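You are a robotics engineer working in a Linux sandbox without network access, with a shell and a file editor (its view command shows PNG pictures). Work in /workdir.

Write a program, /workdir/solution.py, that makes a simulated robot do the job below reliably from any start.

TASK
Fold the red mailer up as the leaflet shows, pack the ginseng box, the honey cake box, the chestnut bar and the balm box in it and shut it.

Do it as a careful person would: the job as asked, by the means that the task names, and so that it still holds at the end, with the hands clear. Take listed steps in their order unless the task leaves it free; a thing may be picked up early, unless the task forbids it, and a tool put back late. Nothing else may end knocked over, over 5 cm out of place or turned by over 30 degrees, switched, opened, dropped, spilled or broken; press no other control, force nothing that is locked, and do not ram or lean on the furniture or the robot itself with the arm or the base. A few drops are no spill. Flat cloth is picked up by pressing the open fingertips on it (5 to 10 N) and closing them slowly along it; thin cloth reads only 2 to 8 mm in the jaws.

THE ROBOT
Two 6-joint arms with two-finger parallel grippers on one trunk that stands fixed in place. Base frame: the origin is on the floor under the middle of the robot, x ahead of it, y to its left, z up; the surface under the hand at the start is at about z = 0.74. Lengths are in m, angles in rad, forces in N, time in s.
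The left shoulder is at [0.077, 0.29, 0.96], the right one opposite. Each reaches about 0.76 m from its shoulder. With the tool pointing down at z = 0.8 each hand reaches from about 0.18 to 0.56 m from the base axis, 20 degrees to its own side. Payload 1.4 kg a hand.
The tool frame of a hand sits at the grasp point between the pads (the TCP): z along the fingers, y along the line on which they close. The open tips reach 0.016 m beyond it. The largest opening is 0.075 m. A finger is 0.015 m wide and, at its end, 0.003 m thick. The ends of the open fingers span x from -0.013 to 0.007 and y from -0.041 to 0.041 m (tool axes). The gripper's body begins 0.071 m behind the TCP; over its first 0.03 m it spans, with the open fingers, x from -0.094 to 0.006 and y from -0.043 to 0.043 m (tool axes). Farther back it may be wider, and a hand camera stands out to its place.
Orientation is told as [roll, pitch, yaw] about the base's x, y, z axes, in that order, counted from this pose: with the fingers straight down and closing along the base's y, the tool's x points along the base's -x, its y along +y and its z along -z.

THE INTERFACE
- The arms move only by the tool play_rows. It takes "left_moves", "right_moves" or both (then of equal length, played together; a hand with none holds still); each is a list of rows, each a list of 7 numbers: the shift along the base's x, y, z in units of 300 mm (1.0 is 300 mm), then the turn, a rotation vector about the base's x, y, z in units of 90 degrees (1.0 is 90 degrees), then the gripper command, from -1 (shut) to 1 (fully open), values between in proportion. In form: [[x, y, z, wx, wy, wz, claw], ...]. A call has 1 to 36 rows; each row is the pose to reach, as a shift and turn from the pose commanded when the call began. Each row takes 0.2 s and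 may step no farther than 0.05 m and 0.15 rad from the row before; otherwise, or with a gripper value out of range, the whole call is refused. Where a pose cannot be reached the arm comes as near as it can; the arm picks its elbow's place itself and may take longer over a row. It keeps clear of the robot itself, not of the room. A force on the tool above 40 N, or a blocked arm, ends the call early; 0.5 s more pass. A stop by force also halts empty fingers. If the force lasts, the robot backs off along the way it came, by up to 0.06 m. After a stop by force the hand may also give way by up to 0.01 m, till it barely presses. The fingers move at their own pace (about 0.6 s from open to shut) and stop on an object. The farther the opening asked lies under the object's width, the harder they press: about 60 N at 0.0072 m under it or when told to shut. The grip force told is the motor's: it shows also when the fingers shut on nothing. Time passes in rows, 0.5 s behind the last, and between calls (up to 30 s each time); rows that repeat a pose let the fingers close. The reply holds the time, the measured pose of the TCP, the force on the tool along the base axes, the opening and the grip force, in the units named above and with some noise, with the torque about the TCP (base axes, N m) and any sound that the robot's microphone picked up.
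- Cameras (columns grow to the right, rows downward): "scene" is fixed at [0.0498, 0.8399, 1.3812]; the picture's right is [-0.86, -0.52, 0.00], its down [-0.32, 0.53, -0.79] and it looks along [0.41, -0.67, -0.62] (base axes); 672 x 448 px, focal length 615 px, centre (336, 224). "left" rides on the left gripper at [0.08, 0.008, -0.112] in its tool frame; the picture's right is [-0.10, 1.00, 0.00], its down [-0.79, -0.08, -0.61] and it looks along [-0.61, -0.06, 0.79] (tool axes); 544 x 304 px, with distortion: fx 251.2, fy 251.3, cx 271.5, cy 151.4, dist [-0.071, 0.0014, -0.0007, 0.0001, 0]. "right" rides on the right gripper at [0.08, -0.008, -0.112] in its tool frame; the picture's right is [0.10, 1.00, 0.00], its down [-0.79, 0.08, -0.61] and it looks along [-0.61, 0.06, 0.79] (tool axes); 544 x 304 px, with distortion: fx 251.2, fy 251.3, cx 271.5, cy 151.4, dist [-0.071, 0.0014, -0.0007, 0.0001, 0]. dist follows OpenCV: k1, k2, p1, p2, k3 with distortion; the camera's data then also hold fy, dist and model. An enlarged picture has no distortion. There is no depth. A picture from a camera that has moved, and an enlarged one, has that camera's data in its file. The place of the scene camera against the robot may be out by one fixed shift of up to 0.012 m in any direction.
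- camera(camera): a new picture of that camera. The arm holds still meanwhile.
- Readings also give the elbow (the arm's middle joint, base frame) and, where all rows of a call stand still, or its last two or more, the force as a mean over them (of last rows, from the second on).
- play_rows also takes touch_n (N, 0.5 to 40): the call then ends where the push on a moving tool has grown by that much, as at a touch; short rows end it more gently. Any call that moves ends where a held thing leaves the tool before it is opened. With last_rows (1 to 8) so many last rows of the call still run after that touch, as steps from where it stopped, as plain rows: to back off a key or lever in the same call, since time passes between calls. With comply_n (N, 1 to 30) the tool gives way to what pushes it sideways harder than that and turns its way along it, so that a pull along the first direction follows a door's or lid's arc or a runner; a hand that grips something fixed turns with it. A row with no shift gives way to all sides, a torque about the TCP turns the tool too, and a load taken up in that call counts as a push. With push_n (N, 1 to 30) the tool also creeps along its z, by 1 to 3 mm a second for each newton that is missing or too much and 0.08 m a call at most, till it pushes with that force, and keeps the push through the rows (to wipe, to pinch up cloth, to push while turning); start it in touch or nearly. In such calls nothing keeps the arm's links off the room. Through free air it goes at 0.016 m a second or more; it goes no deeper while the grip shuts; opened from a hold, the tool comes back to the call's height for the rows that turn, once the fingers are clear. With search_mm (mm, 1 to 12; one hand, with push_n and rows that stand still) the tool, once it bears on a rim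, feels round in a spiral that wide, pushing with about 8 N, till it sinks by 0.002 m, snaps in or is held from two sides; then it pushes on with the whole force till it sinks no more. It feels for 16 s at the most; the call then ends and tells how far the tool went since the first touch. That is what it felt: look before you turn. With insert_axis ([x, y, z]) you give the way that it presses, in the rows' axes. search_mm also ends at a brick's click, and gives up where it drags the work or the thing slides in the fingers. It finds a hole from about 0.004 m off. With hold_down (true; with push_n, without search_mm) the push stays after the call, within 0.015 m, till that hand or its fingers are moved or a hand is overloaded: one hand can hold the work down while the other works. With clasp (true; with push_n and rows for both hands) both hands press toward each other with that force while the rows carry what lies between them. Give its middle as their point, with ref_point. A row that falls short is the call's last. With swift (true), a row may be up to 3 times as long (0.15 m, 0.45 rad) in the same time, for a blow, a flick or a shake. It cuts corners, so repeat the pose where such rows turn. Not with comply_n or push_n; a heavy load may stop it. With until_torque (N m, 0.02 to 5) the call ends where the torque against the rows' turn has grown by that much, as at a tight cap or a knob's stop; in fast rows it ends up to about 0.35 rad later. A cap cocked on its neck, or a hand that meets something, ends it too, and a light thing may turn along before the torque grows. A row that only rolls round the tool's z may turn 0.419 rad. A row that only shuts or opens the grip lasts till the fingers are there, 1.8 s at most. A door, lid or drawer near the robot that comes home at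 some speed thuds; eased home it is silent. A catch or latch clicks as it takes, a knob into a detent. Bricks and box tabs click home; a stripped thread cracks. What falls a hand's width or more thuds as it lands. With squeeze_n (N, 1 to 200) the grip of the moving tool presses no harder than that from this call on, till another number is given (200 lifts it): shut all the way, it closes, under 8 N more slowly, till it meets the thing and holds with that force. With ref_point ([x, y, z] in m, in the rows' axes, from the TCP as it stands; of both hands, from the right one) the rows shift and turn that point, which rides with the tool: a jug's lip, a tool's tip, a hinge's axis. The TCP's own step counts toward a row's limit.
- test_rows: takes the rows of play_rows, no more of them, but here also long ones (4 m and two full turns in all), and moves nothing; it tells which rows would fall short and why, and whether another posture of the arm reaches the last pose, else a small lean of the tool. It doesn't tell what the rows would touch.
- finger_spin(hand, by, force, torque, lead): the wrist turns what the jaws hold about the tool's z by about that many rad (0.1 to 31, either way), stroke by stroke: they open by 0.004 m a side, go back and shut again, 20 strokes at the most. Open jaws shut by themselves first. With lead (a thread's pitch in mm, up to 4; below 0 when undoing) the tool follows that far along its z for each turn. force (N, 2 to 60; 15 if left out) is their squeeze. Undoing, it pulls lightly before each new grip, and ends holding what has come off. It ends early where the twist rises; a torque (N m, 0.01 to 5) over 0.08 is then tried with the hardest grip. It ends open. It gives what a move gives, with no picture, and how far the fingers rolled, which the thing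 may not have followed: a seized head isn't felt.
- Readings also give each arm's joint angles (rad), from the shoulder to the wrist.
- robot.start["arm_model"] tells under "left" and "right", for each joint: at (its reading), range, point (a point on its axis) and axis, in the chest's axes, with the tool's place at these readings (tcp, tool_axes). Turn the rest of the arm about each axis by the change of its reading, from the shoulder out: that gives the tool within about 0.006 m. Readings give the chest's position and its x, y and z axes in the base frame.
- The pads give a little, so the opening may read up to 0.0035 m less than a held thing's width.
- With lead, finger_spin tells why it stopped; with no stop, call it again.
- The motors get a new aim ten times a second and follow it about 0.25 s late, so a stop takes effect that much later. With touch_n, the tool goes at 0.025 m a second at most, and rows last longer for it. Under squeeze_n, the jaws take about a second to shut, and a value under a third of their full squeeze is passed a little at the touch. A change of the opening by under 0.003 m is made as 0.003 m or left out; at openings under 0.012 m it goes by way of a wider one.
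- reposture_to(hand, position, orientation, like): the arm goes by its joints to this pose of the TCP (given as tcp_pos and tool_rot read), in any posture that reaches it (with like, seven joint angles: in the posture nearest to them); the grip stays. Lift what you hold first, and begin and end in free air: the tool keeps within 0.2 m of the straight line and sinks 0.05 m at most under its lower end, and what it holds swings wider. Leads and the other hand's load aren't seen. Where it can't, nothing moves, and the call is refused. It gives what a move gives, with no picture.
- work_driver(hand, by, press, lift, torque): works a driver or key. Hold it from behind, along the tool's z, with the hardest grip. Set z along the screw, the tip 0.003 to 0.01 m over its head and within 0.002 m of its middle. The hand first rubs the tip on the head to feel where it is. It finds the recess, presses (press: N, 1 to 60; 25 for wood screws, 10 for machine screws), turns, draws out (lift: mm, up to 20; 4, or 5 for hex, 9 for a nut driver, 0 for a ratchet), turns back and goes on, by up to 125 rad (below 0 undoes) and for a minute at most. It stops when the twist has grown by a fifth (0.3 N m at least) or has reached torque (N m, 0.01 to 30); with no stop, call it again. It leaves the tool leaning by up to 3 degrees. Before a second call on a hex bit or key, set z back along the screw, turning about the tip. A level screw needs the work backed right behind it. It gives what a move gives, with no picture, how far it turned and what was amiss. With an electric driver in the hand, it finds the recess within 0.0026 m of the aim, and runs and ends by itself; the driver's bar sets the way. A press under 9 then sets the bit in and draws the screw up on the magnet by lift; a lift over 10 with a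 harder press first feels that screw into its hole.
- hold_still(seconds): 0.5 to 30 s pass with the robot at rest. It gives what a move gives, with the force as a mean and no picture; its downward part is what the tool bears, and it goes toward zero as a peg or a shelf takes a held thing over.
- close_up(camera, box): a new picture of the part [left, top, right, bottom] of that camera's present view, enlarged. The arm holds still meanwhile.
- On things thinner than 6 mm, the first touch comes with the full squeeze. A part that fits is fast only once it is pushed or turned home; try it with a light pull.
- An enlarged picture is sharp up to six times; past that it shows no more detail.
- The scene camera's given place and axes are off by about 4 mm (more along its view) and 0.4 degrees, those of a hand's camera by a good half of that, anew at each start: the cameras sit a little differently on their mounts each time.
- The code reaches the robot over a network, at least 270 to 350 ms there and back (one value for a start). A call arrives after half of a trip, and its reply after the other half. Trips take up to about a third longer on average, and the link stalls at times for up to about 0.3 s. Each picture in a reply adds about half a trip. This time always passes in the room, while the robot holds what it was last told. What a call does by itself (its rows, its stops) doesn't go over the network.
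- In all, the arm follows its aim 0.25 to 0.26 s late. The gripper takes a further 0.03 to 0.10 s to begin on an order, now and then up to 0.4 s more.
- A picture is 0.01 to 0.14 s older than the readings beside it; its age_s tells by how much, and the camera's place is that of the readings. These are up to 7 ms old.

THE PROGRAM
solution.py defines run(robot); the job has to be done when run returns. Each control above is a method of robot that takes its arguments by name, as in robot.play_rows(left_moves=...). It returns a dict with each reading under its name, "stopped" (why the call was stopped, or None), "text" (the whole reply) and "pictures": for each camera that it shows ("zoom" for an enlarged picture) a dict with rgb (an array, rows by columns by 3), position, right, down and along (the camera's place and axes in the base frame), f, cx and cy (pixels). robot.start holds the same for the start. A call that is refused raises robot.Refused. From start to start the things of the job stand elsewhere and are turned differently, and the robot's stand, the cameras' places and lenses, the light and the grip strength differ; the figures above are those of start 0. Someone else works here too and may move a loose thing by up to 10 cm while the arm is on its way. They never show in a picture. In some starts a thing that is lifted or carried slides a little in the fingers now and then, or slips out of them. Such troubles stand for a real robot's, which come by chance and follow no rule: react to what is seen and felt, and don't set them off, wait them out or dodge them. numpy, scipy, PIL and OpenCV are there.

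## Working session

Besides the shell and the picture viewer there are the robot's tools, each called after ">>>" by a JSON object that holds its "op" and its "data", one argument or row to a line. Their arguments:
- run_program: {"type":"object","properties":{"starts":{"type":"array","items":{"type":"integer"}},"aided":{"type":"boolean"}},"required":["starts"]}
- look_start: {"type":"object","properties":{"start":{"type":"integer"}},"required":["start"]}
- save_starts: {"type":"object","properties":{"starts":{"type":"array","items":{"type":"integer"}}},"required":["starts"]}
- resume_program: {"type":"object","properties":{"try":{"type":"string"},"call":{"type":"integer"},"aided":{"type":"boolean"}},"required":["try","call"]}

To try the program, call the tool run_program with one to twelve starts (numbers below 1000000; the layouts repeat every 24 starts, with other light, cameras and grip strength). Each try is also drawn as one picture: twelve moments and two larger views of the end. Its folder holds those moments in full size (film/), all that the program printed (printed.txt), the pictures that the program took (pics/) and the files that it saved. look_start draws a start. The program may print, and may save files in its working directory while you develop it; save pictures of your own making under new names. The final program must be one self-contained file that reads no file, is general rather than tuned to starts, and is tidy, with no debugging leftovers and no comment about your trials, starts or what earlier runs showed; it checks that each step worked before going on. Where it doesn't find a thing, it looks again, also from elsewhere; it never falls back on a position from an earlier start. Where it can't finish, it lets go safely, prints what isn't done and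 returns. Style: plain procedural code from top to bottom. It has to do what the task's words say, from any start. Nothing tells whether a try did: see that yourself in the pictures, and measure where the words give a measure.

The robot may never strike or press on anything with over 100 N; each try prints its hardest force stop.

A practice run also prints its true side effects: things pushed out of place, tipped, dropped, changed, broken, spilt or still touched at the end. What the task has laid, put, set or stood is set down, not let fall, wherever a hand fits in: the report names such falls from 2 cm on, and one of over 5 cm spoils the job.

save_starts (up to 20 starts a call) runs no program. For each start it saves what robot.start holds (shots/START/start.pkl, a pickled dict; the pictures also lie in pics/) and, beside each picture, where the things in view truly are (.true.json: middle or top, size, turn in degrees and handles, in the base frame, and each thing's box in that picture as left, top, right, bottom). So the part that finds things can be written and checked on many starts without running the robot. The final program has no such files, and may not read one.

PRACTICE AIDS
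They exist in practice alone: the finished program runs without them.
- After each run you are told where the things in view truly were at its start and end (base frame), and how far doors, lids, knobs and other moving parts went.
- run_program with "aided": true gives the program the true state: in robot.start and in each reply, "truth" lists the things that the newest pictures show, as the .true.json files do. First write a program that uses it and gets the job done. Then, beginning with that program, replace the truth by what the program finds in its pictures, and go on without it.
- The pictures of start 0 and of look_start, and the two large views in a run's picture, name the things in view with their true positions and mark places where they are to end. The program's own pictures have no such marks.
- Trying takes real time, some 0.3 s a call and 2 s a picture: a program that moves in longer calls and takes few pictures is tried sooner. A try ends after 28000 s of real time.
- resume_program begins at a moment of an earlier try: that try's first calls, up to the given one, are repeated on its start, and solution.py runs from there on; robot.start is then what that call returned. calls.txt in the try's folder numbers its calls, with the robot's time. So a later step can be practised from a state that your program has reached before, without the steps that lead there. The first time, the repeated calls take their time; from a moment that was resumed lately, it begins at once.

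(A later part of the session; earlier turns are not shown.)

>>> {"op": "run_program", "data": {
  "starts": [24,25,26,28,30,31,34,39,42,44,45,46],
  "aided": true
}}

```text
start 24: the program ran to its end; ended at 62 s after 39 calls; force stops 0; side effects: none; picture: runs/054_start24/film.png
truly, at the start (base frame, m): red mailer middle [0.444, -0.078, 0.741], turned 23.0 degrees; ginseng box middle [0.359, 0.316, 0.749], turned -20.0 degrees; red mailer inside top [0.442, -0.074, 0.743], turned 23.0 degrees; honey cake box middle [0.338, 0.445, 0.749], turned 140.0 degrees; chestnut bar middle [0.307, -0.317, 0.748], turned 8.0 degrees; balm box middle [0.469, -0.316, 0.749], turned 74.0 degrees; red mailer left outer wall middle [0.315, -0.133, 0.741], turned to 0.0 degrees (shut 90.0, open 0.0); red mailer left front ear middle [0.358, -0.22, 0.741], turned to -0.0 degrees (shut 90.0, open 0.0); red mailer left wall top middle [0.283, -0.147, 0.741], turned to 0.0 degrees (shut 90.0, open 0.0); red mailer left inner wall middle [0.251, -0.161, 0.741], turned to 0.0 degrees (shut 90.0, open 0.0); red mailer front wall middle [0.482, -0.168, 0.741], turned to 0.0 degrees (shut 90.0, open 0.0); red mailer left back ear middle [0.282, -0.042, 0.741], turned to 0.0 degrees (shut 90.0, open 0.0); red mailer left lid wing middle [0.256, 0.055, 0.741], turned to 0.0 degrees (shut 90.0, open 0.0); red mailer back wall middle [0.405, 0.012, 0.741], turned to -0.0 degrees (shut 90.0, open 0.0); red mailer lid middle [0.367, 0.101, 0.741], turned to 0.0 degrees (shut 90.0, open 0.0); red mailer tuck flap middle [0.331, 0.186, 0.741], turned to -0.0 degrees (shut 90.0, open 0.0)
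truly, at the end (base frame, m): red mailer middle [0.444, -0.078, 0.741], turned 23.0 degrees; ginseng box middle [0.359, 0.316, 0.749], turned -20.0 degrees; red mailer inside top [0.442, -0.074, 0.743], turned 23.0 degrees; honey cake box middle [0.338, 0.445, 0.749], turned 140.0 degrees; chestnut bar middle [0.307, -0.317, 0.748], turned 8.0 degrees; balm box middle [0.469, -0.316, 0.749], turned 74.0 degrees; red mailer left front ear middle [0.358, -0.22, 0.741], turned to -0.0 degrees (shut 90.0, open 0.0); red mailer front wall middle [0.482, -0.168, 0.741], turned to 0.0 degrees (shut 90.0, open 0.0); green plug middle [0.453, -0.549, 0.746], turned -90.0 degrees; mailer leaflet middle [0.601, 0.39, 0.873], turned -88.0 degrees; red mailer left outer wall middle [0.315, -0.133, 0.741], turned to 0.0 degrees (shut 90.0, open 0.0); red mailer right front ear middle [0.606, -0.114, 0.741], turned to -0.0 degrees (shut 90.0, open 0.0); red mailer left wall top middle [0.283, -0.147, 0.741], turned to 0.0 degrees (shut 90.0, open 0.0); red mailer tuck flap middle [0.331, 0.186, 0.741], turned to -0.0 degrees (shut 90.0, open 0.0); red mailer left inner wall middle [0.251, -0.161, 0.741], turned to 0.0 degrees (shut 90.0, open 0.0); green lead middle [0.347, -0.575, 0.743]
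truly, parts that move: red mailer left outer wall turns from 90 (shut) to 0 (open) degrees: 0 at the start, 0 to 0 on the way, 0 at the end; red mailer left front ear turns from 90 (shut) to 0 (open) degrees: -0 at the start, -0 to -0 on the way, -0 at the end; red mailer left wall top turns from 90 (shut) to 0 (open) degrees: 0 at the start, 0 to 0 on the way, 0 at the end; red mailer left inner wall turns from 90 (shut) to 0 (open) degrees: 0 at the start, 0 to 0 on the way, 0 at the end; red mailer front wall turns from 90 (shut) to 0 (open) degrees: 0 at the start, 0 to 0 on the way, 0 at the end; red mailer left back ear turns from 90 (shut) to 0 (open) degrees: 0 at the start, 0 to 0 on the way, 0 at the end; red mailer left lid wing turns from 90 (shut) to 0 (open) degrees: 0 at the start, 0 to 0 on the way, 0 at the end; red mailer back wall turns from 90 (shut) to 0 (open) degrees: -0 at the start, -0 to -0 on the way, -0 at the end

start 25: the program ran to its end; ended at 64 s after 39 calls; force stops 0; side effects: none; picture: runs/054_start25/film.png
truly, at the start (base frame, m): red mailer middle [0.386, -0.005, 0.741], turned -101.0 degrees; ginseng box middle [0.338, 0.414, 0.749], turned 51.0 degrees; red mailer inside top [0.39, -0.005, 0.743], turned -101.0 degrees; honey cake box middle [0.509, 0.345, 0.749], turned -76.0 degrees; chestnut bar middle [0.357, -0.369, 0.748], turned 150.0 degrees; balm box middle [0.644, -0.298, 0.749], turned -138.0 degrees; red mailer left front ear middle [0.318, 0.147, 0.741], turned to -0.0 degrees (shut 90.0, open 0.0); red mailer left outer wall middle [0.414, 0.133, 0.741], turned to 0.0 degrees (shut 90.0, open 0.0); red mailer front wall middle [0.29, 0.015, 0.741], turned to 0.0 degrees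 (shut 90.0, open 0.0); red mailer left wall top middle [0.42, 0.167, 0.741], turned to 0.0 degrees (shut 90.0, open 0.0); red mailer left inner wall middle [0.427, 0.201, 0.741], turned to 0.0 degrees (shut 90.0, open 0.0); red mailer right front ear middle [0.265, -0.118, 0.741], turned to -0.0 degrees (shut 90.0, open 0.0); red mailer right outer wall middle [0.359, -0.142, 0.741], turned to 0.0 degrees (shut 90.0, open 0.0); red mailer right wall top middle [0.352, -0.176, 0.741], turned to 0.0 degrees (shut 90.0, open 0.0); red mailer right inner wall middle [0.345, -0.21, 0.741], turned to 0.0 degrees (shut 90.0, open 0.0); red mailer left back ear middle [0.507, 0.109, 0.741], turned to 0.0 degrees (shut 90.0, open 0.0)
truly, at the end (base frame, m): red mailer middle [0.386, -0.005, 0.741], turned -101.0 degrees; ginseng box middle [0.338, 0.414, 0.749], turned 51.0 degrees; red mailer inside top [0.39, -0.005, 0.743], turned -101.0 degrees; honey cake box middle [0.509, 0.345, 0.749], turned -76.0 degrees; chestnut bar middle [0.357, -0.369, 0.748], turned 150.0 degrees; balm box middle [0.644, -0.298, 0.749], turned -138.0 degrees; mailer leaflet middle [0.681, 0.423, 0.873], turned -90.0 degrees; red mailer right lid wing middle [0.555, -0.161, 0.741], turned to 0.0 degrees (shut 90.0, open 0.0); red mailer left inner wall middle [0.427, 0.201, 0.741], turned to 0.0 degrees (shut 90.0, open 0.0); red mailer right back ear middle [0.455, -0.156, 0.741], turned to 0.0 degrees (shut 90.0, open 0.0); red mailer left wall top middle [0.42, 0.167, 0.741], turned to 0.0 degrees (shut 90.0, open 0.0); red mailer left outer wall middle [0.414, 0.133, 0.741], turned to 0.0 degrees (shut 90.0, open 0.0); red mailer left back ear middle [0.507, 0.109, 0.741], turned to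 0.0 degrees (shut 90.0, open 0.0); red mailer tuck flap middle [0.668, -0.061, 0.741], turned to -0.0 degrees (shut 90.0, open 0.0); red mailer lid middle [0.577, -0.043, 0.741], turned to -0.0 degrees (shut 90.0, open 0.0); red mailer right outer wall middle [0.359, -0.142, 0.741], turned to 0.0 degrees (shut 90.0, open 0.0)
truly, parts that move: red mailer left front ear turns from 90 (shut) to 0 (open) degrees: -0 at the start, -0 to -0 on the way, -0 at the end; red mailer left outer wall turns from 90 (shut) to 0 (open) degrees: 0 at the start, 0 to 0 on the way, 0 at the end; red mailer front wall turns from 90 (shut) to 0 (open) degrees: 0 at the start, 0 to 0 on the way, 0 at the end; red mailer left wall top turns from 90 (shut) to 0 (open) degrees: 0 at the start, 0 to 0 on the way, 0 at the end; red mailer left inner wall turns from 90 (shut) to 0 (open) degrees: 0 at the start, 0 to 0 on the way, 0 at the end; red mailer right front ear turns from 90 (shut) to 0 (open) degrees: -0 at the start, -0 to -0 on the way, -0 at the end; red mailer right outer wall turns from 90 (shut) to 0 (open) degrees: 0 at the start, 0 to 0 on the way, 0 at the end; red mailer right wall top turns from 90 (shut) to 0 (open) degrees: 0 at the start, 0 to 0 on the way, 0 at the end

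start 26: the program ran to its end; ended at 64 s after 39 calls; force stops 0; side effects: none; picture: runs/054_start26/film.png
truly, at the start (base frame, m): red mailer middle [0.298, -0.003, 0.741], turned -77.0 degrees; ginseng box middle [0.423, 0.474, 0.749], turned 144.0 degrees; red mailer inside top [0.302, -0.003, 0.743], turned -77.0 degrees; honey cake box middle [0.345, 0.336, 0.749], turned 105.0 degrees; chestnut bar middle [0.325, -0.359, 0.748], turned 124.0 degrees; balm box middle [0.556, -0.227, 0.749], turned -12.0 degrees; red mailer right outer wall middle [0.33, -0.14, 0.741], turned to 0.0 degrees (shut 90.0, open 0.0); red mailer right wall top middle [0.338, -0.174, 0.741], turned to 0.0 degrees (shut 90.0, open 0.0); red mailer right back ear middle [0.423, -0.113, 0.741], turned to 0.0 degrees (shut 90.0, open 0.0); red mailer back wall middle [0.393, 0.019, 0.741], turned to -0.0 degrees (shut 90.0, open 0.0); red mailer right front ear middle [0.234, -0.157, 0.741], turned to -0.0 degrees (shut 90.0, open 0.0); red mailer right inner wall middle [0.345, -0.207, 0.741], turned to 0.0 degrees (shut 90.0, open 0.0); red mailer front wall middle [0.203, -0.026, 0.741], turned to 0.0 degrees (shut 90.0, open 0.0); red mailer left back ear middle [0.361, 0.15, 0.741], turned to 0.0 degrees (shut 90.0, open 0.0); red mailer left inner wall middle [0.25, 0.2, 0.741], turned to 0.0 degrees (shut 90.0, open 0.0); red mailer left wall top middle [0.258, 0.167, 0.741], turned to 0.0 degrees (shut 90.0, open 0.0)
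truly, at the end (base frame, m): red mailer middle [0.298, -0.003, 0.741], turned -77.0 degrees; ginseng box middle [0.423, 0.474, 0.749], turned 144.0 degrees; red mailer inside top [0.302, -0.003, 0.743], turned -77.0 degrees; honey cake box middle [0.345, 0.336, 0.749], turned 105.0 degrees; chestnut bar middle [0.325, -0.359, 0.748], turned 124.0 degrees; balm box middle [0.556, -0.227, 0.749], turned -12.0 degrees; red mailer right lid wing middle [0.516, -0.076, 0.741], turned to 0.0 degrees (shut 90.0, open 0.0); red mailer left inner wall middle [0.25, 0.2, 0.741], turned to 0.0 degrees (shut 90.0, open 0.0); red mailer left wall top middle [0.258, 0.167, 0.741], turned to 0.0 degrees (shut 90.0, open 0.0); red mailer left back ear middle [0.361, 0.15, 0.741], turned to 0.0 degrees (shut 90.0, open 0.0); red mailer right outer wall middle [0.33, -0.14, 0.741], turned to 0.0 degrees (shut 90.0, open 0.0); red mailer left lid wing middle [0.461, 0.159, 0.741], turned to 0.0 degrees (shut 90.0, open 0.0); red mailer left outer wall middle [0.266, 0.133, 0.741], turned to 0.0 degrees (shut 90.0, open 0.0); mailer leaflet middle [0.632, 0.375, 0.873], turned -90.0 degrees; red mailer lid middle [0.487, 0.041, 0.741], turned to -0.0 degrees (shut 90.0, open 0.0); red mailer back wall middle [0.393, 0.019, 0.741], turned to -0.0 degrees (shut 90.0, open 0.0)
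truly, parts that move: red mailer right outer wall turns from 90 (shut) to 0 (open) degrees: 0 at the start, 0 to 0 on the way, 0 at the end; red mailer right wall top turns from 90 (shut) to 0 (open) degrees: 0 at the start, 0 to 0 on the way, 0 at the end; red mailer right back ear turns from 90 (shut) to 0 (open) degrees: 0 at the start, 0 to 0 on the way, 0 at the end; red mailer back wall turns from 90 (shut) to 0 (open) degrees: -0 at the start, -0 to -0 on the way, -0 at the end; red mailer right front ear turns from 90 (shut) to 0 (open) degrees: -0 at the start, -0 to -0 on the way, -0 at the end; red mailer right inner wall turns from 90 (shut) to 0 (open) degrees: 0 at the start, 0 to 0 on the way, 0 at the end; red mailer front wall turns from 90 (shut) to 0 (open) degrees: 0 at the start, 0 to 0 on the way, 0 at the end; red mailer left back ear turns from 90 (shut) to 0 (open) degrees: 0 at the start, 0 to 0 on the way, 0 at the end

start 28: the program ran to its end; ended at 65 s after 39 calls; force stops 0; side effects: none; picture: runs/054_start28/film.png
truly, at the start (base frame, m): red mailer middle [0.437, 0.072, 0.741], turned -101.0 degrees; ginseng box middle [0.336, 0.356, 0.749], turned 108.0 degrees; red mailer inside top [0.441, 0.071, 0.743], turned -101.0 degrees; honey cake box middle [0.514, 0.486, 0.749], turned -152.0 degrees; chestnut bar middle [0.524, -0.254, 0.748], turned -3.0 degrees; balm box middle [0.578, -0.348, 0.749], turned 5.0 degrees; red mailer right front ear middle [0.317, -0.043, 0.741], turned to -0.0 degrees (shut 90.0, open 0.0); red mailer left front ear middle [0.367, 0.222, 0.741], turned to -0.0 degrees (shut 90.0, open 0.0); red mailer right wall top middle [0.405, -0.1, 0.741], turned to 0.0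 degrees (shut 90.0, open 0.0); red mailer right outer wall middle [0.411, -0.066, 0.741], turned to 0.0 degrees (shut 90.0, open 0.0); red mailer right inner wall middle [0.398, -0.134, 0.741], turned to 0.0 degrees (shut 90.0, open 0.0); red mailer left inner wall middle [0.475, 0.277, 0.741], turned to 0.0 degrees (shut 90.0, open 0.0); red mailer left wall top middle [0.469, 0.244, 0.741], turned to 0.0 degrees (shut 90.0, open 0.0); red mailer left outer wall middle [0.463, 0.209, 0.741], turned to 0.0 degrees (shut 90.0, open 0.0); red mailer front wall middle [0.341, 0.09, 0.741], turned to 0.0 degrees (shut 90.0, open 0.0); red mailer right back ear middle [0.507, -0.079, 0.741], turned to 0.0 degrees (shut 90.0, open 0.0)
truly, at the end (base frame, m): red mailer middle [0.437, 0.072, 0.741], turned -101.0 degrees; ginseng box middle [0.336, 0.356, 0.749], turned 108.0 degrees; honey cake box middle [0.514, 0.486, 0.749], turned -152.0 degrees; chestnut bar middle [0.524, -0.254, 0.748], turned -3.0 degrees; balm box middle [0.578, -0.348, 0.749], turned 5.0 degrees; mailer leaflet middle [0.71, 0.414, 0.873], turned -95.0 degrees; red mailer left inner wall middle [0.475, 0.277, 0.741], turned to 0.0 degrees (shut 90.0, open 0.0); green plug middle [0.553, -0.549, 0.746], turned -90.0 degrees; red mailer left wall top middle [0.469, 0.244, 0.741], turned to 0.0 degrees (shut 90.0, open 0.0); green lead middle [0.447, -0.575, 0.743]; red mailer right inner wall middle [0.398, -0.134, 0.741], turned to 0.0 degrees (shut 90.0, open 0.0); green plug middle [0.553, -0.601, 0.746], turned -90.0 degrees; red mailer left outer wall middle [0.463, 0.209, 0.741], turned to 0.0 degrees (shut 90.0, open 0.0); red mailer right back ear middle [0.507, -0.079, 0.741], turned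 to 0.0 degrees (shut 90.0, open 0.0); red mailer right lid wing middle [0.607, -0.083, 0.741], turned to 0.0 degrees (shut 90.0, open 0.0); red mailer left front ear middle [0.367, 0.222, 0.741], turned to -0.0 degrees (shut 90.0, open 0.0)
truly, parts that move: red mailer right front ear turns from 90 (shut) to 0 (open) degrees: -0 at the start, -0 to -0 on the way, -0 at the end; red mailer left front ear turns from 90 (shut) to 0 (open) degrees: -0 at the start, -0 to -0 on the way, -0 at the end; red mailer right wall top turns from 90 (shut) to 0 (open) degrees: 0 at the start, 0 to 0 on the way, 0 at the end; red mailer right outer wall turns from 90 (shut) to 0 (open) degrees: 0 at the start, 0 to 0 on the way, 0 at the end; red mailer right inner wall turns from 90 (shut) to 0 (open) degrees: 0 at the start, 0 to 0 on the way, 0 at the end; red mailer left inner wall turns from 90 (shut) to 0 (open) degrees: 0 at the start, 0 to 0 on the way, 0 at the end; red mailer left wall top turns from 90 (shut) to 0 (open) degrees: 0 at the start, 0 to 0 on the way, 0 at the end; red mailer left outer wall turns from 90 (shut) to 0 (open) degrees: 0 at the start, 0 to 0 on the way, 0 at the end

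start 30: the program ran to its end; ended at 66 s after 39 calls; force stops 0; side effects: none; picture: runs/054_start30/film.png
truly, at the start (base frame, m): red mailer middle [0.454, -0.11, 0.741], turned -108.0 degrees; ginseng box middle [0.532, 0.359, 0.749], turned -130.0 degrees; red mailer inside top [0.458, -0.111, 0.743], turned -108.0 degrees; honey cake box middle [0.616, 0.18, 0.749], turned 103.0 degrees; chestnut bar middle [0.49, -0.419, 0.748], turned 160.0 degrees; balm box middle [0.649, -0.443, 0.749], turned 120.0 degrees; red mailer right front ear middle [0.321, -0.208, 0.741], turned to -0.0 degrees (shut 90.0, open 0.0); red mailer right wall top middle [0.401, -0.276, 0.741], turned to 0.0 degrees (shut 90.0, open 0.0); red mailer right outer wall middle [0.411, -0.243, 0.741], turned to 0.0 degrees (shut 90.0, open 0.0); red mailer right inner wall middle [0.39, -0.309, 0.741], turned to 0.0 degrees (shut 90.0, open 0.0); red mailer front wall middle [0.361, -0.08, 0.741], turned to 0.0 degrees (shut 90.0, open 0.0); red mailer right back ear middle [0.505, -0.268, 0.741], turned to 0.0 degrees (shut 90.0, open 0.0); red mailer back wall middle [0.548, -0.14, 0.741], turned to -0.0 degrees (shut 90.0, open 0.0); red mailer right lid wing middle [0.604, -0.285, 0.741], turned to 0.0 degrees (shut 90.0, open 0.0); red mailer left front ear middle [0.404, 0.048, 0.741], turned to -0.0 degrees (shut 90.0, open 0.0); red mailer left outer wall middle [0.497, 0.023, 0.741], turned to 0.0 degrees (shut 90.0, open 0.0)
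truly, at the end (base frame, m): red mailer middle [0.454, -0.11, 0.741], turned -108.0 degrees; ginseng box middle [0.532, 0.359, 0.749], turned -130.0 degrees; honey cake box middle [0.616, 0.18, 0.749], turned 103.0 degrees; chestnut bar middle [0.49, -0.419, 0.748], turned 160.0 degrees; balm box middle [0.649, -0.443, 0.749], turned 120.0 degrees; red mailer left inner wall middle [0.519, 0.089, 0.741], turned to 0.0 degrees (shut 90.0, open 0.0); red mailer right lid wing middle [0.604, -0.285, 0.741], turned to 0.0 degrees (shut 90.0, open 0.0); red mailer left wall top middle [0.508, 0.057, 0.741], turned to 0.0 degrees (shut 90.0, open 0.0); red mailer right back ear middle [0.505, -0.268, 0.741], turned to 0.0 degrees (shut 90.0, open 0.0); red mailer left outer wall middle [0.497, 0.023, 0.741], turned to 0.0 degrees (shut 90.0, open 0.0); mailer leaflet middle [0.789, 0.286, 0.873], turned -89.0 degrees; red mailer left back ear middle [0.588, -0.011, 0.741], turned to 0.0 degrees (shut 90.0, open 0.0); red mailer right inner wall middle [0.39, -0.309, 0.741], turned to 0.0 degrees (shut 90.0, open 0.0); red mailer left front ear middle [0.404, 0.048, 0.741], turned to -0.0 degrees (shut 90.0, open 0.0); red mailer right wall top middle [0.401, -0.276, 0.741], turned to 0.0 degrees (shut 90.0, open 0.0); red mailer right outer wall middle [0.411, -0.243, 0.741], turned to 0.0 degrees (shut 90.0, open 0.0)
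truly, parts that move: red mailer right front ear turns from 90 (shut) to 0 (open) degrees: -0 at the start, -0 to -0 on the way, -0 at the end; red mailer right wall top turns from 90 (shut) to 0 (open) degrees: 0 at the start, 0 to 0 on the way, 0 at the end; red mailer right outer wall turns from 90 (shut) to 0 (open) degrees: 0 at the start, 0 to 0 on the way, 0 at the end; red mailer right inner wall turns from 90 (shut) to 0 (open) degrees: 0 at the start, 0 to 0 on the way, 0 at the end; red mailer front wall turns from 90 (shut) to 0 (open) degrees: 0 at the start, 0 to 0 on the way, 0 at the end; red mailer right back ear turns from 90 (shut) to 0 (open) degrees: 0 at the start, 0 to 0 on the way, 0 at the end; red mailer back wall turns from 90 (shut) to 0 (open) degrees: -0 at the start, -0 to -0 on the way, -0 at the end; red mailer right lid wing turns from 90 (shut) to 0 (open) degrees: 0 at the start, 0 to 0 on the way, 0 at the end

start 31: the program ran to its end; ended at 65 s after 39 calls; force stops 0; side effects: none; picture: runs/054_start31/film.png
truly, at the start (base frame, m): red mailer middle [0.368, 0.07, 0.741], turned -109.0 degrees; ginseng box middle [0.333, 0.462, 0.749], turned 101.0 degrees; red mailer inside top [0.372, 0.068, 0.743], turned -109.0 degrees; honey cake box middle [0.482, 0.386, 0.749], turned -125.0 degrees; chestnut bar middle [0.478, -0.203, 0.748], turned -138.0 degrees; balm box middle [0.652, -0.196, 0.749], turned -88.0 degrees; red mailer right front ear middle [0.233, -0.027, 0.741], turned to -0.0 degrees (shut 90.0, open 0.0); red mailer left front ear middle [0.32, 0.229, 0.741], turned to -0.0 degrees (shut 90.0, open 0.0); red mailer right outer wall middle [0.323, -0.063, 0.741], turned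 to 0.0 degrees (shut 90.0, open 0.0); red mailer right wall top middle [0.312, -0.096, 0.741], turned to 0.0 degrees (shut 90.0, open 0.0); red mailer right inner wall middle [0.301, -0.128, 0.741], turned to 0.0 degrees (shut 90.0, open 0.0); red mailer left outer wall middle [0.414, 0.202, 0.741], turned to 0.0 degrees (shut 90.0, open 0.0); red mailer left wall top middle [0.425, 0.235, 0.741], turned to 0.0 degrees (shut 90.0, open 0.0); red mailer left inner wall middle [0.436, 0.268, 0.741], turned to 0.0 degrees (shut 90.0, open 0.0); red mailer front wall middle [0.276, 0.101, 0.741], turned to 0.0 degrees (shut 90.0, open 0.0); red mailer right back ear middle [0.417, -0.089, 0.741], turned to 0.0 degrees (shut 90.0, open 0.0)
truly, at the end (base frame, m): red mailer middle [0.368, 0.07, 0.741], turned -109.0 degrees; ginseng box middle [0.333, 0.462, 0.749], turned 101.0 degrees; red mailer inside top [0.372, 0.068, 0.743], turned -109.0 degrees; honey cake box middle [0.482, 0.386, 0.749], turned -125.0 degrees; chestnut bar middle [0.478, -0.203, 0.748], turned -138.0 degrees; balm box middle [0.652, -0.196, 0.749], turned -88.0 degrees; red mailer right lid wing middle [0.515, -0.108, 0.741], turned to 0.0 degrees (shut 90.0, open 0.0); red mailer left inner wall middle [0.436, 0.268, 0.741], turned to 0.0 degrees (shut 90.0, open 0.0); red mailer left wall top middle [0.425, 0.235, 0.741], turned to 0.0 degrees (shut 90.0, open 0.0); mailer leaflet middle [0.689, 0.44, 0.873], turned -90.0 degrees; red mailer left outer wall middle [0.414, 0.202, 0.741], turned to 0.0 degrees (shut 90.0, open 0.0); red mailer tuck flap middle [0.64, -0.023, 0.741], turned to -0.0 degrees (shut 90.0, open 0.0); red mailer right back ear middle [0.417, -0.089, 0.741], turned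 to 0.0 degrees (shut 90.0, open 0.0); red mailer left back ear middle [0.503, 0.166, 0.741], turned to 0.0 degrees (shut 90.0, open 0.0); red mailer left front ear middle [0.32, 0.229, 0.741], turned to -0.0 degrees (shut 90.0, open 0.0); red mailer lid middle [0.552, 0.007, 0.741], turned to 0.0 degrees (shut 90.0, open 0.0)
truly, parts that move: red mailer right front ear turns from 90 (shut) to 0 (open) degrees: -0 at the start, -0 to -0 on the way, -0 at the end; red mailer left front ear turns from 90 (shut) to 0 (open) degrees: -0 at the start, -0 to -0 on the way, -0 at the end; red mailer right outer wall turns from 90 (shut) to 0 (open) degrees: 0 at the start, 0 to 0 on the way, 0 at the end; red mailer right wall top turns from 90 (shut) to 0 (open) degrees: 0 at the start, 0 to 0 on the way, 0 at the end; red mailer right inner wall turns from 90 (shut) to 0 (open) degrees: 0 at the start, 0 to 0 on the way, 0 at the end; red mailer left outer wall turns from 90 (shut) to 0 (open) degrees: 0 at the start, 0 to 0 on the way, 0 at the end; red mailer left wall top turns from 90 (shut) to 0 (open) degrees: 0 at the start, 0 to 0 on the way, 0 at the end; red mailer left inner wall turns from 90 (shut) to 0 (open) degrees: 0 at the start, 0 to 0 on the way, 0 at the end

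start 34: the program ran to its end; ended at 69 s after 39 calls; force stops 0; side effects: none; picture: runs/054_start34/film.png
truly, at the start (base frame, m): red mailer middle [0.379, -0.14, 0.741], turned -61.0 degrees; ginseng box middle [0.344, 0.227, 0.749], turned 100.0 degrees; red mailer inside top [0.382, -0.138, 0.743], turned -61.0 degrees; honey cake box middle [0.451, 0.382, 0.749], turned -119.0 degrees; chestnut bar middle [0.463, -0.451, 0.748], turned -48.0 degrees; balm box middle [0.256, -0.371, 0.749], turned 132.0 degrees; red mailer left inner wall middle [0.278, 0.044, 0.741], turned to 0.0 degrees (shut 90.0, open 0.0); red mailer left wall top middle [0.294, 0.014, 0.741], turned to 0.0 degrees (shut 90.0, open 0.0); red mailer left outer wall middle [0.311, -0.017, 0.741], turned to 0.0 degrees (shut 90.0, open 0.0); red mailer left front ear middle [0.229, -0.068, 0.741], turned to -0.0 degrees (shut 90.0, open 0.0); red mailer front wall middle [0.293, -0.187, 0.741], turned to 0.0 degrees (shut 90.0, open 0.0); red mailer left back ear middle [0.398, 0.025, 0.741], turned to 0.0 degrees (shut 90.0, open 0.0); red mailer right front ear middle [0.359, -0.304, 0.741], turned to -0.0 degrees (shut 90.0, open 0.0); red mailer right outer wall middle [0.447, -0.262, 0.741], turned to 0.0 degrees (shut 90.0, open 0.0); red mailer right wall top middle [0.463, -0.293, 0.741], turned to 0.0 degrees (shut 90.0, open 0.0); red mailer back wall middle [0.465, -0.092, 0.741], turned to -0.0 degrees (shut 90.0, open 0.0)
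truly, at the end (base frame, m): red mailer middle [0.379, -0.14, 0.741], turned -61.0 degrees; ginseng box middle [0.344, 0.227, 0.749], turned 100.0 degrees; red mailer inside top [0.382, -0.138, 0.743], turned -61.0 degrees; honey cake box middle [0.451, 0.382, 0.749], turned -119.0 degrees; chestnut bar middle [0.463, -0.451, 0.748], turned -48.0 degrees; balm box middle [0.256, -0.371, 0.749], turned 132.0 degrees; red mailer right front ear middle [0.359, -0.304, 0.741], turned to -0.0 degrees (shut 90.0, open 0.0); mailer leaflet middle [0.631, 0.318, 0.873], turned -91.0 degrees; red mailer front wall middle [0.293, -0.187, 0.741], turned to 0.0 degrees (shut 90.0, open 0.0); red mailer right outer wall middle [0.447, -0.262, 0.741], turned to 0.0 degrees (shut 90.0, open 0.0); red mailer right wall top middle [0.463, -0.293, 0.741], turned to 0.0 degrees (shut 90.0, open 0.0); red mailer right inner wall middle [0.48, -0.323, 0.741], turned to 0.0 degrees (shut 90.0, open 0.0); red mailer left front ear middle [0.229, -0.068, 0.741], turned to -0.0 degrees (shut 90.0, open 0.0); red mailer right back ear middle [0.529, -0.211, 0.741], turned to 0.0 degrees (shut 90.0, open 0.0); green lead middle [0.347, -0.675, 0.743]; red mailer back wall middle [0.465, -0.092, 0.741], turned to -0.0 degrees (shut 90.0, open 0.0)
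truly, parts that move: red mailer left inner wall turns from 90 (shut) to 0 (open) degrees: 0 at the start, 0 to 0 on the way, 0 at the end; red mailer left wall top turns from 90 (shut) to 0 (open) degrees: 0 at the start, 0 to 0 on the way, 0 at the end; red mailer left outer wall turns from 90 (shut) to 0 (open) degrees: 0 at the start, 0 to 0 on the way, 0 at the end; red mailer left front ear turns from 90 (shut) to 0 (open) degrees: -0 at the start, -0 to -0 on the way, -0 at the end; red mailer front wall turns from 90 (shut) to 0 (open) degrees: 0 at the start, 0 to 0 on the way, 0 at the end; red mailer left back ear turns from 90 (shut) to 0 (open) degrees: 0 at the start, 0 to 0 on the way, 0 at the end; red mailer right front ear turns from 90 (shut) to 0 (open) degrees: -0 at the start, -0 to -0 on the way, -0 at the end; red mailer right outer wall turns from 90 (shut) to 0 (open) degrees: 0 at the start, 0 to 0 on the way, 0 at the end

start 39: the program ran to its end; ended at 67 s after 39 calls; force stops 0; side effects: none; picture: runs/054_start39/film.png
truly, at the start (base frame, m): red mailer middle [0.431, -0.093, 0.741], turned -108.0 degrees; ginseng box middle [0.488, 0.276, 0.749], turned 34.0 degrees; red mailer inside top [0.435, -0.094, 0.743], turned -108.0 degrees; honey cake box middle [0.358, 0.439, 0.749], turned 168.0 degrees; chestnut bar middle [0.373, -0.432, 0.748], turned -118.0 degrees; balm box middle [0.53, -0.423, 0.749], turned -53.0 degrees; red mailer right front ear middle [0.298, -0.192, 0.741], turned to -0.0 degrees (shut 90.0, open 0.0); red mailer front wall middle [0.338, -0.064, 0.741], turned to 0.0 degrees (shut 90.0, open 0.0); red mailer right outer wall middle [0.388, -0.227, 0.741], turned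 to 0.0 degrees (shut 90.0, open 0.0); red mailer right wall top middle [0.378, -0.26, 0.741], turned to 0.0 degrees (shut 90.0, open 0.0); red mailer right inner wall middle [0.367, -0.293, 0.741], turned to 0.0 degrees (shut 90.0, open 0.0); red mailer right back ear middle [0.482, -0.251, 0.741], turned to 0.0 degrees (shut 90.0, open 0.0); red mailer back wall middle [0.524, -0.123, 0.741], turned to -0.0 degrees (shut 90.0, open 0.0); red mailer left front ear middle [0.38, 0.065, 0.741], turned to -0.0 degrees (shut 90.0, open 0.0); mailer leaflet middle [0.666, 0.339, 0.873], turned -88.0 degrees; red mailer left outer wall middle [0.473, 0.04, 0.741], turned to 0.0 degrees (shut 90.0, open 0.0)
truly, at the end (base frame, m): red mailer middle [0.431, -0.093, 0.741], turned -108.0 degrees; ginseng box middle [0.488, 0.276, 0.749], turned 34.0 degrees; red mailer inside top [0.435, -0.094, 0.743], turned -108.0 degrees; honey cake box middle [0.358, 0.439, 0.749], turned 168.0 degrees; chestnut bar middle [0.373, -0.432, 0.748], turned -118.0 degrees; balm box middle [0.53, -0.423, 0.749], turned -53.0 degrees; red mailer right back ear middle [0.482, -0.251, 0.741], turned to 0.0 degrees (shut 90.0, open 0.0); red mailer right lid wing middle [0.581, -0.268, 0.741], turned to 0.0 degrees (shut 90.0, open 0.0); red mailer right inner wall middle [0.367, -0.293, 0.741], turned to 0.0 degrees (shut 90.0, open 0.0); red mailer right wall top middle [0.378, -0.26, 0.741], turned to 0.0 degrees (shut 90.0, open 0.0); red mailer right outer wall middle [0.388, -0.227, 0.741], turned to 0.0 degrees (shut 90.0, open 0.0); green plug middle [0.503, -0.649, 0.746], turned -90.0 degrees; red mailer lid middle [0.616, -0.152, 0.741], turned to -0.0 degrees (shut 90.0, open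 0.0); red mailer back wall middle [0.524, -0.123, 0.741], turned to -0.0 degrees (shut 90.0, open 0.0); green lead middle [0.397, -0.675, 0.743]; red mailer right front ear middle [0.298, -0.192, 0.741], turned to -0.0 degrees (shut 90.0, open 0.0)
truly, parts that move: red mailer right front ear turns from 90 (shut) to 0 (open) degrees: -0 at the start, -0 to -0 on the way, -0 at the end; red mailer front wall turns from 90 (shut) to 0 (open) degrees: 0 at the start, 0 to 0 on the way, 0 at the end; red mailer right outer wall turns from 90 (shut) to 0 (open) degrees: 0 at the start, 0 to 0 on the way, 0 at the end; red mailer right wall top turns from 90 (shut) to 0 (open) degrees: 0 at the start, 0 to 0 on the way, 0 at the end; red mailer right inner wall turns from 90 (shut) to 0 (open) degrees: 0 at the start, 0 to 0 on the way, 0 at the end; red mailer right back ear turns from 90 (shut) to 0 (open) degrees: 0 at the start, 0 to 0 on the way, 0 at the end; red mailer back wall turns from 90 (shut) to 0 (open) degrees: -0 at the start, -0 to -0 on the way, -0 at the end; red mailer left front ear turns from 90 (shut) to 0 (open) degrees: -0 at the start, -0 to -0 on the way, -0 at the end

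start 42: the program ran to its end; ended at 64 s after 39 calls; force stops 0; side effects: none; picture: runs/054_start42/film.png
truly, at the start (base frame, m): red mailer middle [0.317, -0.143, 0.741], turned -85.0 degrees; ginseng box middle [0.324, 0.3, 0.749], turned 167.0 degrees; red mailer inside top [0.321, -0.142, 0.743], turned -85.0 degrees; honey cake box middle [0.441, 0.139, 0.749], turned 179.0 degrees; chestnut bar middle [0.555, -0.375, 0.748], turned -54.0 degrees; balm box middle [0.381, -0.444, 0.749], turned 13.0 degrees; red mailer left inner wall middle [0.3, 0.066, 0.741], turned to 0.0 degrees (shut 90.0, open 0.0); red mailer left wall top middle [0.303, 0.031, 0.741], turned to 0.0 degrees (shut 90.0, open 0.0); red mailer left outer wall middle [0.305, -0.003, 0.741], turned to 0.0 degrees (shut 90.0, open 0.0); red mailer left front ear middle [0.209, -0.016, 0.741], turned to -0.0 degrees (shut 90.0, open 0.0); red mailer right wall top middle [0.331, -0.317, 0.741], turned to 0.0 degrees (shut 90.0, open 0.0); red mailer right outer wall middle [0.329, -0.282, 0.741], turned to 0.0 degrees (shut 90.0, open 0.0); red mailer left back ear middle [0.402, 0.0, 0.741], turned to 0.0 degrees (shut 90.0, open 0.0); red mailer right inner wall middle [0.334, -0.351, 0.741], turned to 0.0 degrees (shut 90.0, open 0.0); red mailer right back ear middle [0.425, -0.269, 0.741], turned to 0.0 degrees (shut 90.0, open 0.0); red mailer right front ear middle [0.232, -0.285, 0.741], turned to -0.0 degrees (shut 90.0, open 0.0)
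truly, at the end (base frame, m): red mailer middle [0.317, -0.143, 0.741], turned -85.0 degrees; ginseng box middle [0.324, 0.3, 0.749], turned 167.0 degrees; red mailer inside top [0.321, -0.142, 0.743], turned -85.0 degrees; honey cake box middle [0.441, 0.139, 0.749], turned 179.0 degrees; chestnut bar middle [0.555, -0.375, 0.748], turned -54.0 degrees; balm box middle [0.381, -0.444, 0.749], turned 13.0 degrees; red mailer right inner wall middle [0.334, -0.351, 0.741], turned to 0.0 degrees (shut 90.0, open 0.0); red mailer right wall top middle [0.331, -0.317, 0.741], turned to 0.0 degrees (shut 90.0, open 0.0); red mailer left back ear middle [0.402, 0.0, 0.741], turned to 0.0 degrees (shut 90.0, open 0.0); red mailer left inner wall middle [0.3, 0.066, 0.741], turned to 0.0 degrees (shut 90.0, open 0.0); red mailer left lid wing middle [0.502, -0.006, 0.741], turned to 0.0 degrees (shut 90.0, open 0.0); red mailer right outer wall middle [0.329, -0.282, 0.741], turned to 0.0 degrees (shut 90.0, open 0.0); red mailer left wall top middle [0.303, 0.031, 0.741], turned to 0.0 degrees (shut 90.0, open 0.0); red mailer right back ear middle [0.425, -0.269, 0.741], turned to 0.0 degrees (shut 90.0, open 0.0); red mailer left outer wall middle [0.305, -0.003, 0.741], turned to 0.0 degrees (shut 90.0, open 0.0); mailer leaflet middle [0.629, 0.285, 0.873], turned -87.0 degrees
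truly, parts that move: red mailer left inner wall turns from 90 (shut) to 0 (open) degrees: 0 at the start, 0 to 0 on the way, 0 at the end; red mailer left wall top turns from 90 (shut) to 0 (open) degrees: 0 at the start, 0 to 0 on the way, 0 at the end; red mailer left outer wall turns from 90 (shut) to 0 (open) degrees: 0 at the start, 0 to 0 on the way, 0 at the end; red mailer left front ear turns from 90 (shut) to 0 (open) degrees: -0 at the start, -0 to -0 on the way, -0 at the end; red mailer right wall top turns from 90 (shut) to 0 (open) degrees: 0 at the start, 0 to 0 on the way, 0 at the end; red mailer right outer wall turns from 90 (shut) to 0 (open) degrees: 0 at the start, 0 to 0 on the way, 0 at the end; red mailer left back ear turns from 90 (shut) to 0 (open) degrees: 0 at the start, 0 to 0 on the way, 0 at the end; red mailer right inner wall turns from 90 (shut) to 0 (open) degrees: 0 at the start, 0 to 0 on the way, 0 at the end

start 44: the program ran to its end; ended at 68 s after 39 calls; force stops 0; side effects: none; picture: runs/054_start44/film.png
truly, at the start (base frame, m): red mailer middle [0.408, 0.043, 0.741], turned -106.0 degrees; ginseng box middle [0.347, 0.351, 0.749], turned 80.0 degrees; red mailer inside top [0.412, 0.042, 0.743], turned -106.0 degrees; honey cake box middle [0.468, 0.516, 0.749], turned -122.0 degrees; chestnut bar middle [0.498, -0.319, 0.748], turned 132.0 degrees; balm box middle [0.276, -0.256, 0.749], turned -83.0 degrees; red mailer left front ear middle [0.353, 0.2, 0.741], turned to -0.0 degrees (shut 90.0, open 0.0); red mailer left outer wall middle [0.447, 0.178, 0.741], turned to 0.0 degrees (shut 90.0, open 0.0); red mailer front wall middle [0.314, 0.071, 0.741], turned to 0.0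 degrees (shut 90.0, open 0.0); red mailer left wall top middle [0.457, 0.211, 0.741], turned to 0.0 degrees (shut 90.0, open 0.0); red mailer left inner wall middle [0.466, 0.244, 0.741], turned to 0.0 degrees (shut 90.0, open 0.0); red mailer right front ear middle [0.277, -0.059, 0.741], turned to -0.0 degrees (shut 90.0, open 0.0); red mailer right outer wall middle [0.369, -0.091, 0.741], turned to 0.0 degrees (shut 90.0, open 0.0); red mailer right wall top middle [0.359, -0.124, 0.741], turned to 0.0 degrees (shut 90.0, open 0.0); red mailer left back ear middle [0.539, 0.146, 0.741], turned to 0.0 degrees (shut 90.0, open 0.0); red mailer right inner wall middle [0.349, -0.157, 0.741], turned to 0.0 degrees (shut 90.0, open 0.0)
truly, at the end (base frame, m): red mailer middle [0.408, 0.043, 0.741], turned -106.0 degrees; ginseng box middle [0.347, 0.351, 0.749], turned 80.0 degrees; honey cake box middle [0.468, 0.516, 0.749], turned -122.0 degrees; chestnut bar middle [0.498, -0.319, 0.748], turned 132.0 degrees; balm box middle [0.276, -0.256, 0.749], turned -83.0 degrees; mailer leaflet middle [0.63, 0.479, 0.873], turned -91.0 degrees; red mailer right inner wall middle [0.349, -0.157, 0.741], turned to 0.0 degrees (shut 90.0, open 0.0); red mailer right wall top middle [0.359, -0.124, 0.741], turned to 0.0 degrees (shut 90.0, open 0.0); red mailer right outer wall middle [0.369, -0.091, 0.741], turned to 0.0 degrees (shut 90.0, open 0.0); red mailer right front ear middle [0.277, -0.059, 0.741], turned to -0.0 degrees (shut 90.0, open 0.0); red mailer right back ear middle [0.463, -0.113, 0.741], turned to 0.0 degrees (shut 90.0, open 0.0); red mailer left inner wall middle [0.466, 0.244, 0.741], turned to 0.0 degrees (shut 90.0, open 0.0); green lead middle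 [0.347, -0.525, 0.743]; red mailer left wall top middle [0.457, 0.211, 0.741], turned to 0.0 degrees (shut 90.0, open 0.0); red mailer left front ear middle [0.353, 0.2, 0.741], turned to -0.0 degrees (shut 90.0, open 0.0); red mailer right lid wing middle [0.562, -0.127, 0.741], turned to 0.0 degrees (shut 90.0, open 0.0)
truly, parts that move: red mailer left front ear turns from 90 (shut) to 0 (open) degrees: -0 at the start, -0 to -0 on the way, -0 at the end; red mailer left outer wall turns from 90 (shut) to 0 (open) degrees: 0 at the start, 0 to 0 on the way, 0 at the end; red mailer front wall turns from 90 (shut) to 0 (open) degrees: 0 at the start, 0 to 0 on the way, 0 at the end; red mailer left wall top turns from 90 (shut) to 0 (open) degrees: 0 at the start, 0 to 0 on the way, 0 at the end; red mailer left inner wall turns from 90 (shut) to 0 (open) degrees: 0 at the start, 0 to 0 on the way, 0 at the end; red mailer right front ear turns from 90 (shut) to 0 (open) degrees: -0 at the start, -0 to -0 on the way, -0 at the end; red mailer right outer wall turns from 90 (shut) to 0 (open) degrees: 0 at the start, 0 to 0 on the way, 0 at the end; red mailer right wall top turns from 90 (shut) to 0 (open) degrees: 0 at the start, 0 to 0 on the way, 0 at the end

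start 45: the program ran to its end; ended at 65 s after 39 calls; force stops 0; side effects: none; picture: runs/054_start45/film.png
truly, at the start (base frame, m): red mailer middle [0.476, -0.199, 0.741], turned -114.0 degrees; ginseng box middle [0.427, 0.235, 0.749], turned 92.0 degrees; red mailer inside top [0.48, -0.201, 0.743], turned -114.0 degrees; honey cake box middle [0.43, 0.117, 0.749], turned 77.0 degrees; chestnut bar middle [0.3, -0.512, 0.748], turned -127.0 degrees; balm box middle [0.609, -0.532, 0.749], turned -45.0 degrees; red mailer left front ear middle [0.444, -0.036, 0.741], turned to -0.0 degrees (shut 90.0, open 0.0); red mailer right front ear middle [0.332, -0.282, 0.741], turned to -0.0 degrees (shut 90.0, open 0.0); red mailer front wall middle [0.387, -0.159, 0.741], turned to 0.0 degrees (shut 90.0, open 0.0); red mailer right inner wall middle [0.39, -0.39, 0.741], turned to 0.0 degrees (shut 90.0, open 0.0); red mailer right wall top middle [0.404, -0.358, 0.741], turned to 0.0 degrees (shut 90.0, open 0.0); red mailer right outer wall middle [0.418, -0.327, 0.741], turned to 0.0 degrees (shut 90.0, open 0.0); red mailer left outer wall middle [0.534, -0.072, 0.741], turned to 0.0 degrees (shut 90.0, open 0.0); red mailer right back ear middle [0.509, -0.362, 0.741], turned to 0.0 degrees (shut 90.0, open 0.0); red mailer left wall top middle [0.549, -0.04, 0.741], turned to 0.0 degrees (shut 90.0, open 0.0); red mailer left inner wall middle [0.563, -0.009, 0.741], turned to 0.0 degrees (shut 90.0, open 0.0)
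truly, at the end (base frame, m): red mailer middle [0.476, -0.199, 0.741], turned -114.0 degrees; ginseng box middle [0.427, 0.235, 0.749], turned 92.0 degrees; red mailer inside top [0.48, -0.201, 0.743], turned -114.0 degrees; honey cake box middle [0.43, 0.117, 0.749], turned 77.0 degrees; chestnut bar middle [0.3, -0.512, 0.748], turned -127.0 degrees; balm box middle [0.609, -0.532, 0.749], turned -45.0 degrees; red mailer right lid wing middle [0.605, -0.39, 0.741], turned to 0.0 degrees (shut 90.0, open 0.0); red mailer right back ear middle [0.509, -0.362, 0.741], turned to 0.0 degrees (shut 90.0, open 0.0); red mailer left front ear middle [0.444, -0.036, 0.741], turned to -0.0 degrees (shut 90.0, open 0.0); red mailer right inner wall middle [0.39, -0.39, 0.741], turned to 0.0 degrees (shut 90.0, open 0.0); green plug middle [0.503, -0.699, 0.746], turned -90.0 degrees; red mailer right wall top middle [0.404, -0.358, 0.741], turned to 0.0 degrees (shut 90.0, open 0.0); red mailer left inner wall middle [0.563, -0.009, 0.741], turned to 0.0 degrees (shut 90.0, open 0.0); red mailer right outer wall middle [0.418, -0.327, 0.741], turned to 0.0 degrees (shut 90.0, open 0.0); red mailer left wall top middle [0.549, -0.04, 0.741], turned to 0.0 degrees (shut 90.0, open 0.0); red mailer left outer wall middle [0.534, -0.072, 0.741], turned to 0.0 degrees (shut 90.0, open 0.0)
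truly, parts that move: red mailer left front ear turns from 90 (shut) to 0 (open) degrees: -0 at the start, -0 to -0 on the way, -0 at the end; red mailer right front ear turns from 90 (shut) to 0 (open) degrees: -0 at the start, -0 to -0 on the way, -0 at the end; red mailer front wall turns from 90 (shut) to 0 (open) degrees: 0 at the start, 0 to 0 on the way, 0 at the end; red mailer right inner wall turns from 90 (shut) to 0 (open) degrees: 0 at the start, 0 to 0 on the way, 0 at the end; red mailer right wall top turns from 90 (shut) to 0 (open) degrees: 0 at the start, 0 to 0 on the way, 0 at the end; red mailer right outer wall turns from 90 (shut) to 0 (open) degrees: 0 at the start, 0 to 0 on the way, 0 at the end; red mailer left outer wall turns from 90 (shut) to 0 (open) degrees: 0 at the start, 0 to 0 on the way, 0 at the end; red mailer right back ear turns from 90 (shut) to 0 (open) degrees: 0 at the start, 0 to 0 on the way, 0 at the end

start 46: the program ran to its end; ended at 68 s after 39 calls; force stops 0; side effects: none; picture: runs/054_start46/film.png
truly, at the start (base frame, m): red mailer middle [0.392, -0.242, 0.741], turned -74.0 degrees; ginseng box middle [0.293, 0.123, 0.749], turned 70.0 degrees; red mailer inside top [0.396, -0.241, 0.743], turned -74.0 degrees; honey cake box middle [0.411, 0.07, 0.749], turned 15.0 degrees; chestnut bar middle [0.255, -0.498, 0.748], turned -170.0 degrees; balm box middle [0.465, -0.553, 0.749], turned -112.0 degrees; red mailer left inner wall middle [0.334, -0.041, 0.741], turned to 0.0 degrees (shut 90.0, open 0.0); red mailer left wall top middle [0.343, -0.074, 0.741], turned to 0.0 degrees (shut 90.0, open 0.0); red mailer left outer wall middle [0.353, -0.107, 0.741], turned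 to 0.0 degrees (shut 90.0, open 0.0); red mailer left front ear middle [0.262, -0.139, 0.741], turned to -0.0 degrees (shut 90.0, open 0.0); red mailer right front ear middle [0.336, -0.398, 0.741], turned to -0.0 degrees (shut 90.0, open 0.0); red mailer front wall middle [0.298, -0.269, 0.741], turned to 0.0 degrees (shut 90.0, open 0.0); red mailer left back ear middle [0.448, -0.086, 0.741], turned to 0.0 degrees (shut 90.0, open 0.0); red mailer right outer wall middle [0.43, -0.377, 0.741], turned to 0.0 degrees (shut 90.0, open 0.0); red mailer right wall top middle [0.44, -0.41, 0.741], turned to 0.0 degrees (shut 90.0, open 0.0); red mailer right inner wall middle [0.449, -0.443, 0.741], turned to 0.0 degrees (shut 90.0, open 0.0)
truly, at the end (base frame, m): red mailer middle [0.392, -0.242, 0.741], turned -74.0 degrees; ginseng box middle [0.293, 0.123, 0.749], turned 70.0 degrees; red mailer inside top [0.396, -0.241, 0.743], turned -74.0 degrees; honey cake box middle [0.411, 0.07, 0.749], turned 15.0 degrees; chestnut bar middle [0.255, -0.498, 0.748], turned -170.0 degrees; balm box middle [0.465, -0.553, 0.749], turned -112.0 degrees; red mailer right inner wall middle [0.449, -0.443, 0.741], turned to 0.0 degrees (shut 90.0, open 0.0); red mailer left inner wall middle [0.334, -0.041, 0.741], turned to 0.0 degrees (shut 90.0, open 0.0); green plug middle [0.453, -0.699, 0.746], turned -90.0 degrees; red mailer right wall top middle [0.44, -0.41, 0.741], turned to 0.0 degrees (shut 90.0, open 0.0); red mailer left wall top middle [0.343, -0.074, 0.741], turned to 0.0 degrees (shut 90.0, open 0.0); red mailer left back ear middle [0.448, -0.086, 0.741], turned to 0.0 degrees (shut 90.0, open 0.0); red mailer right outer wall middle [0.43, -0.377, 0.741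], turned to 0.0 degrees (shut 90.0, open 0.0); red mailer left outer wall middle [0.353, -0.107, 0.741], turned to 0.0 degrees (shut 90.0, open 0.0); green plug middle [0.453, -0.751, 0.746], turned -90.0 degrees; red mailer right front ear middle [0.336, -0.398, 0.741], turned to -0.0 degrees (shut 90.0, open 0.0)
truly, parts that move: red mailer left inner wall turns from 90 (shut) to 0 (open) degrees: 0 at the start, 0 to 0 on the way, 0 at the end; red mailer left wall top turns from 90 (shut) to 0 (open) degrees: 0 at the start, 0 to 0 on the way, 0 at the end; red mailer left outer wall turns from 90 (shut) to 0 (open) degrees: 0 at the start, 0 to 0 on the way, 0 at the end; red mailer left front ear turns from 90 (shut) to 0 (open) degrees: -0 at the start, -0 to -0 on the way, -0 at the end; red mailer right front ear turns from 90 (shut) to 0 (open) degrees: -0 at the start, -0 to -0 on the way, -0 at the end; red mailer front wall turns from 90 (shut) to 0 (open) degrees: 0 at the start, 0 to 0 on the way, 0 at the end; red mailer left back ear turns from 90 (shut) to 0 (open) degrees: 0 at the start, 0 to 0 on the way, 0 at the end; red mailer right outer wall turns from 90 (shut) to 0 (open) degrees: 0 at the start, 0 to 0 on the way, 0 at the end
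```

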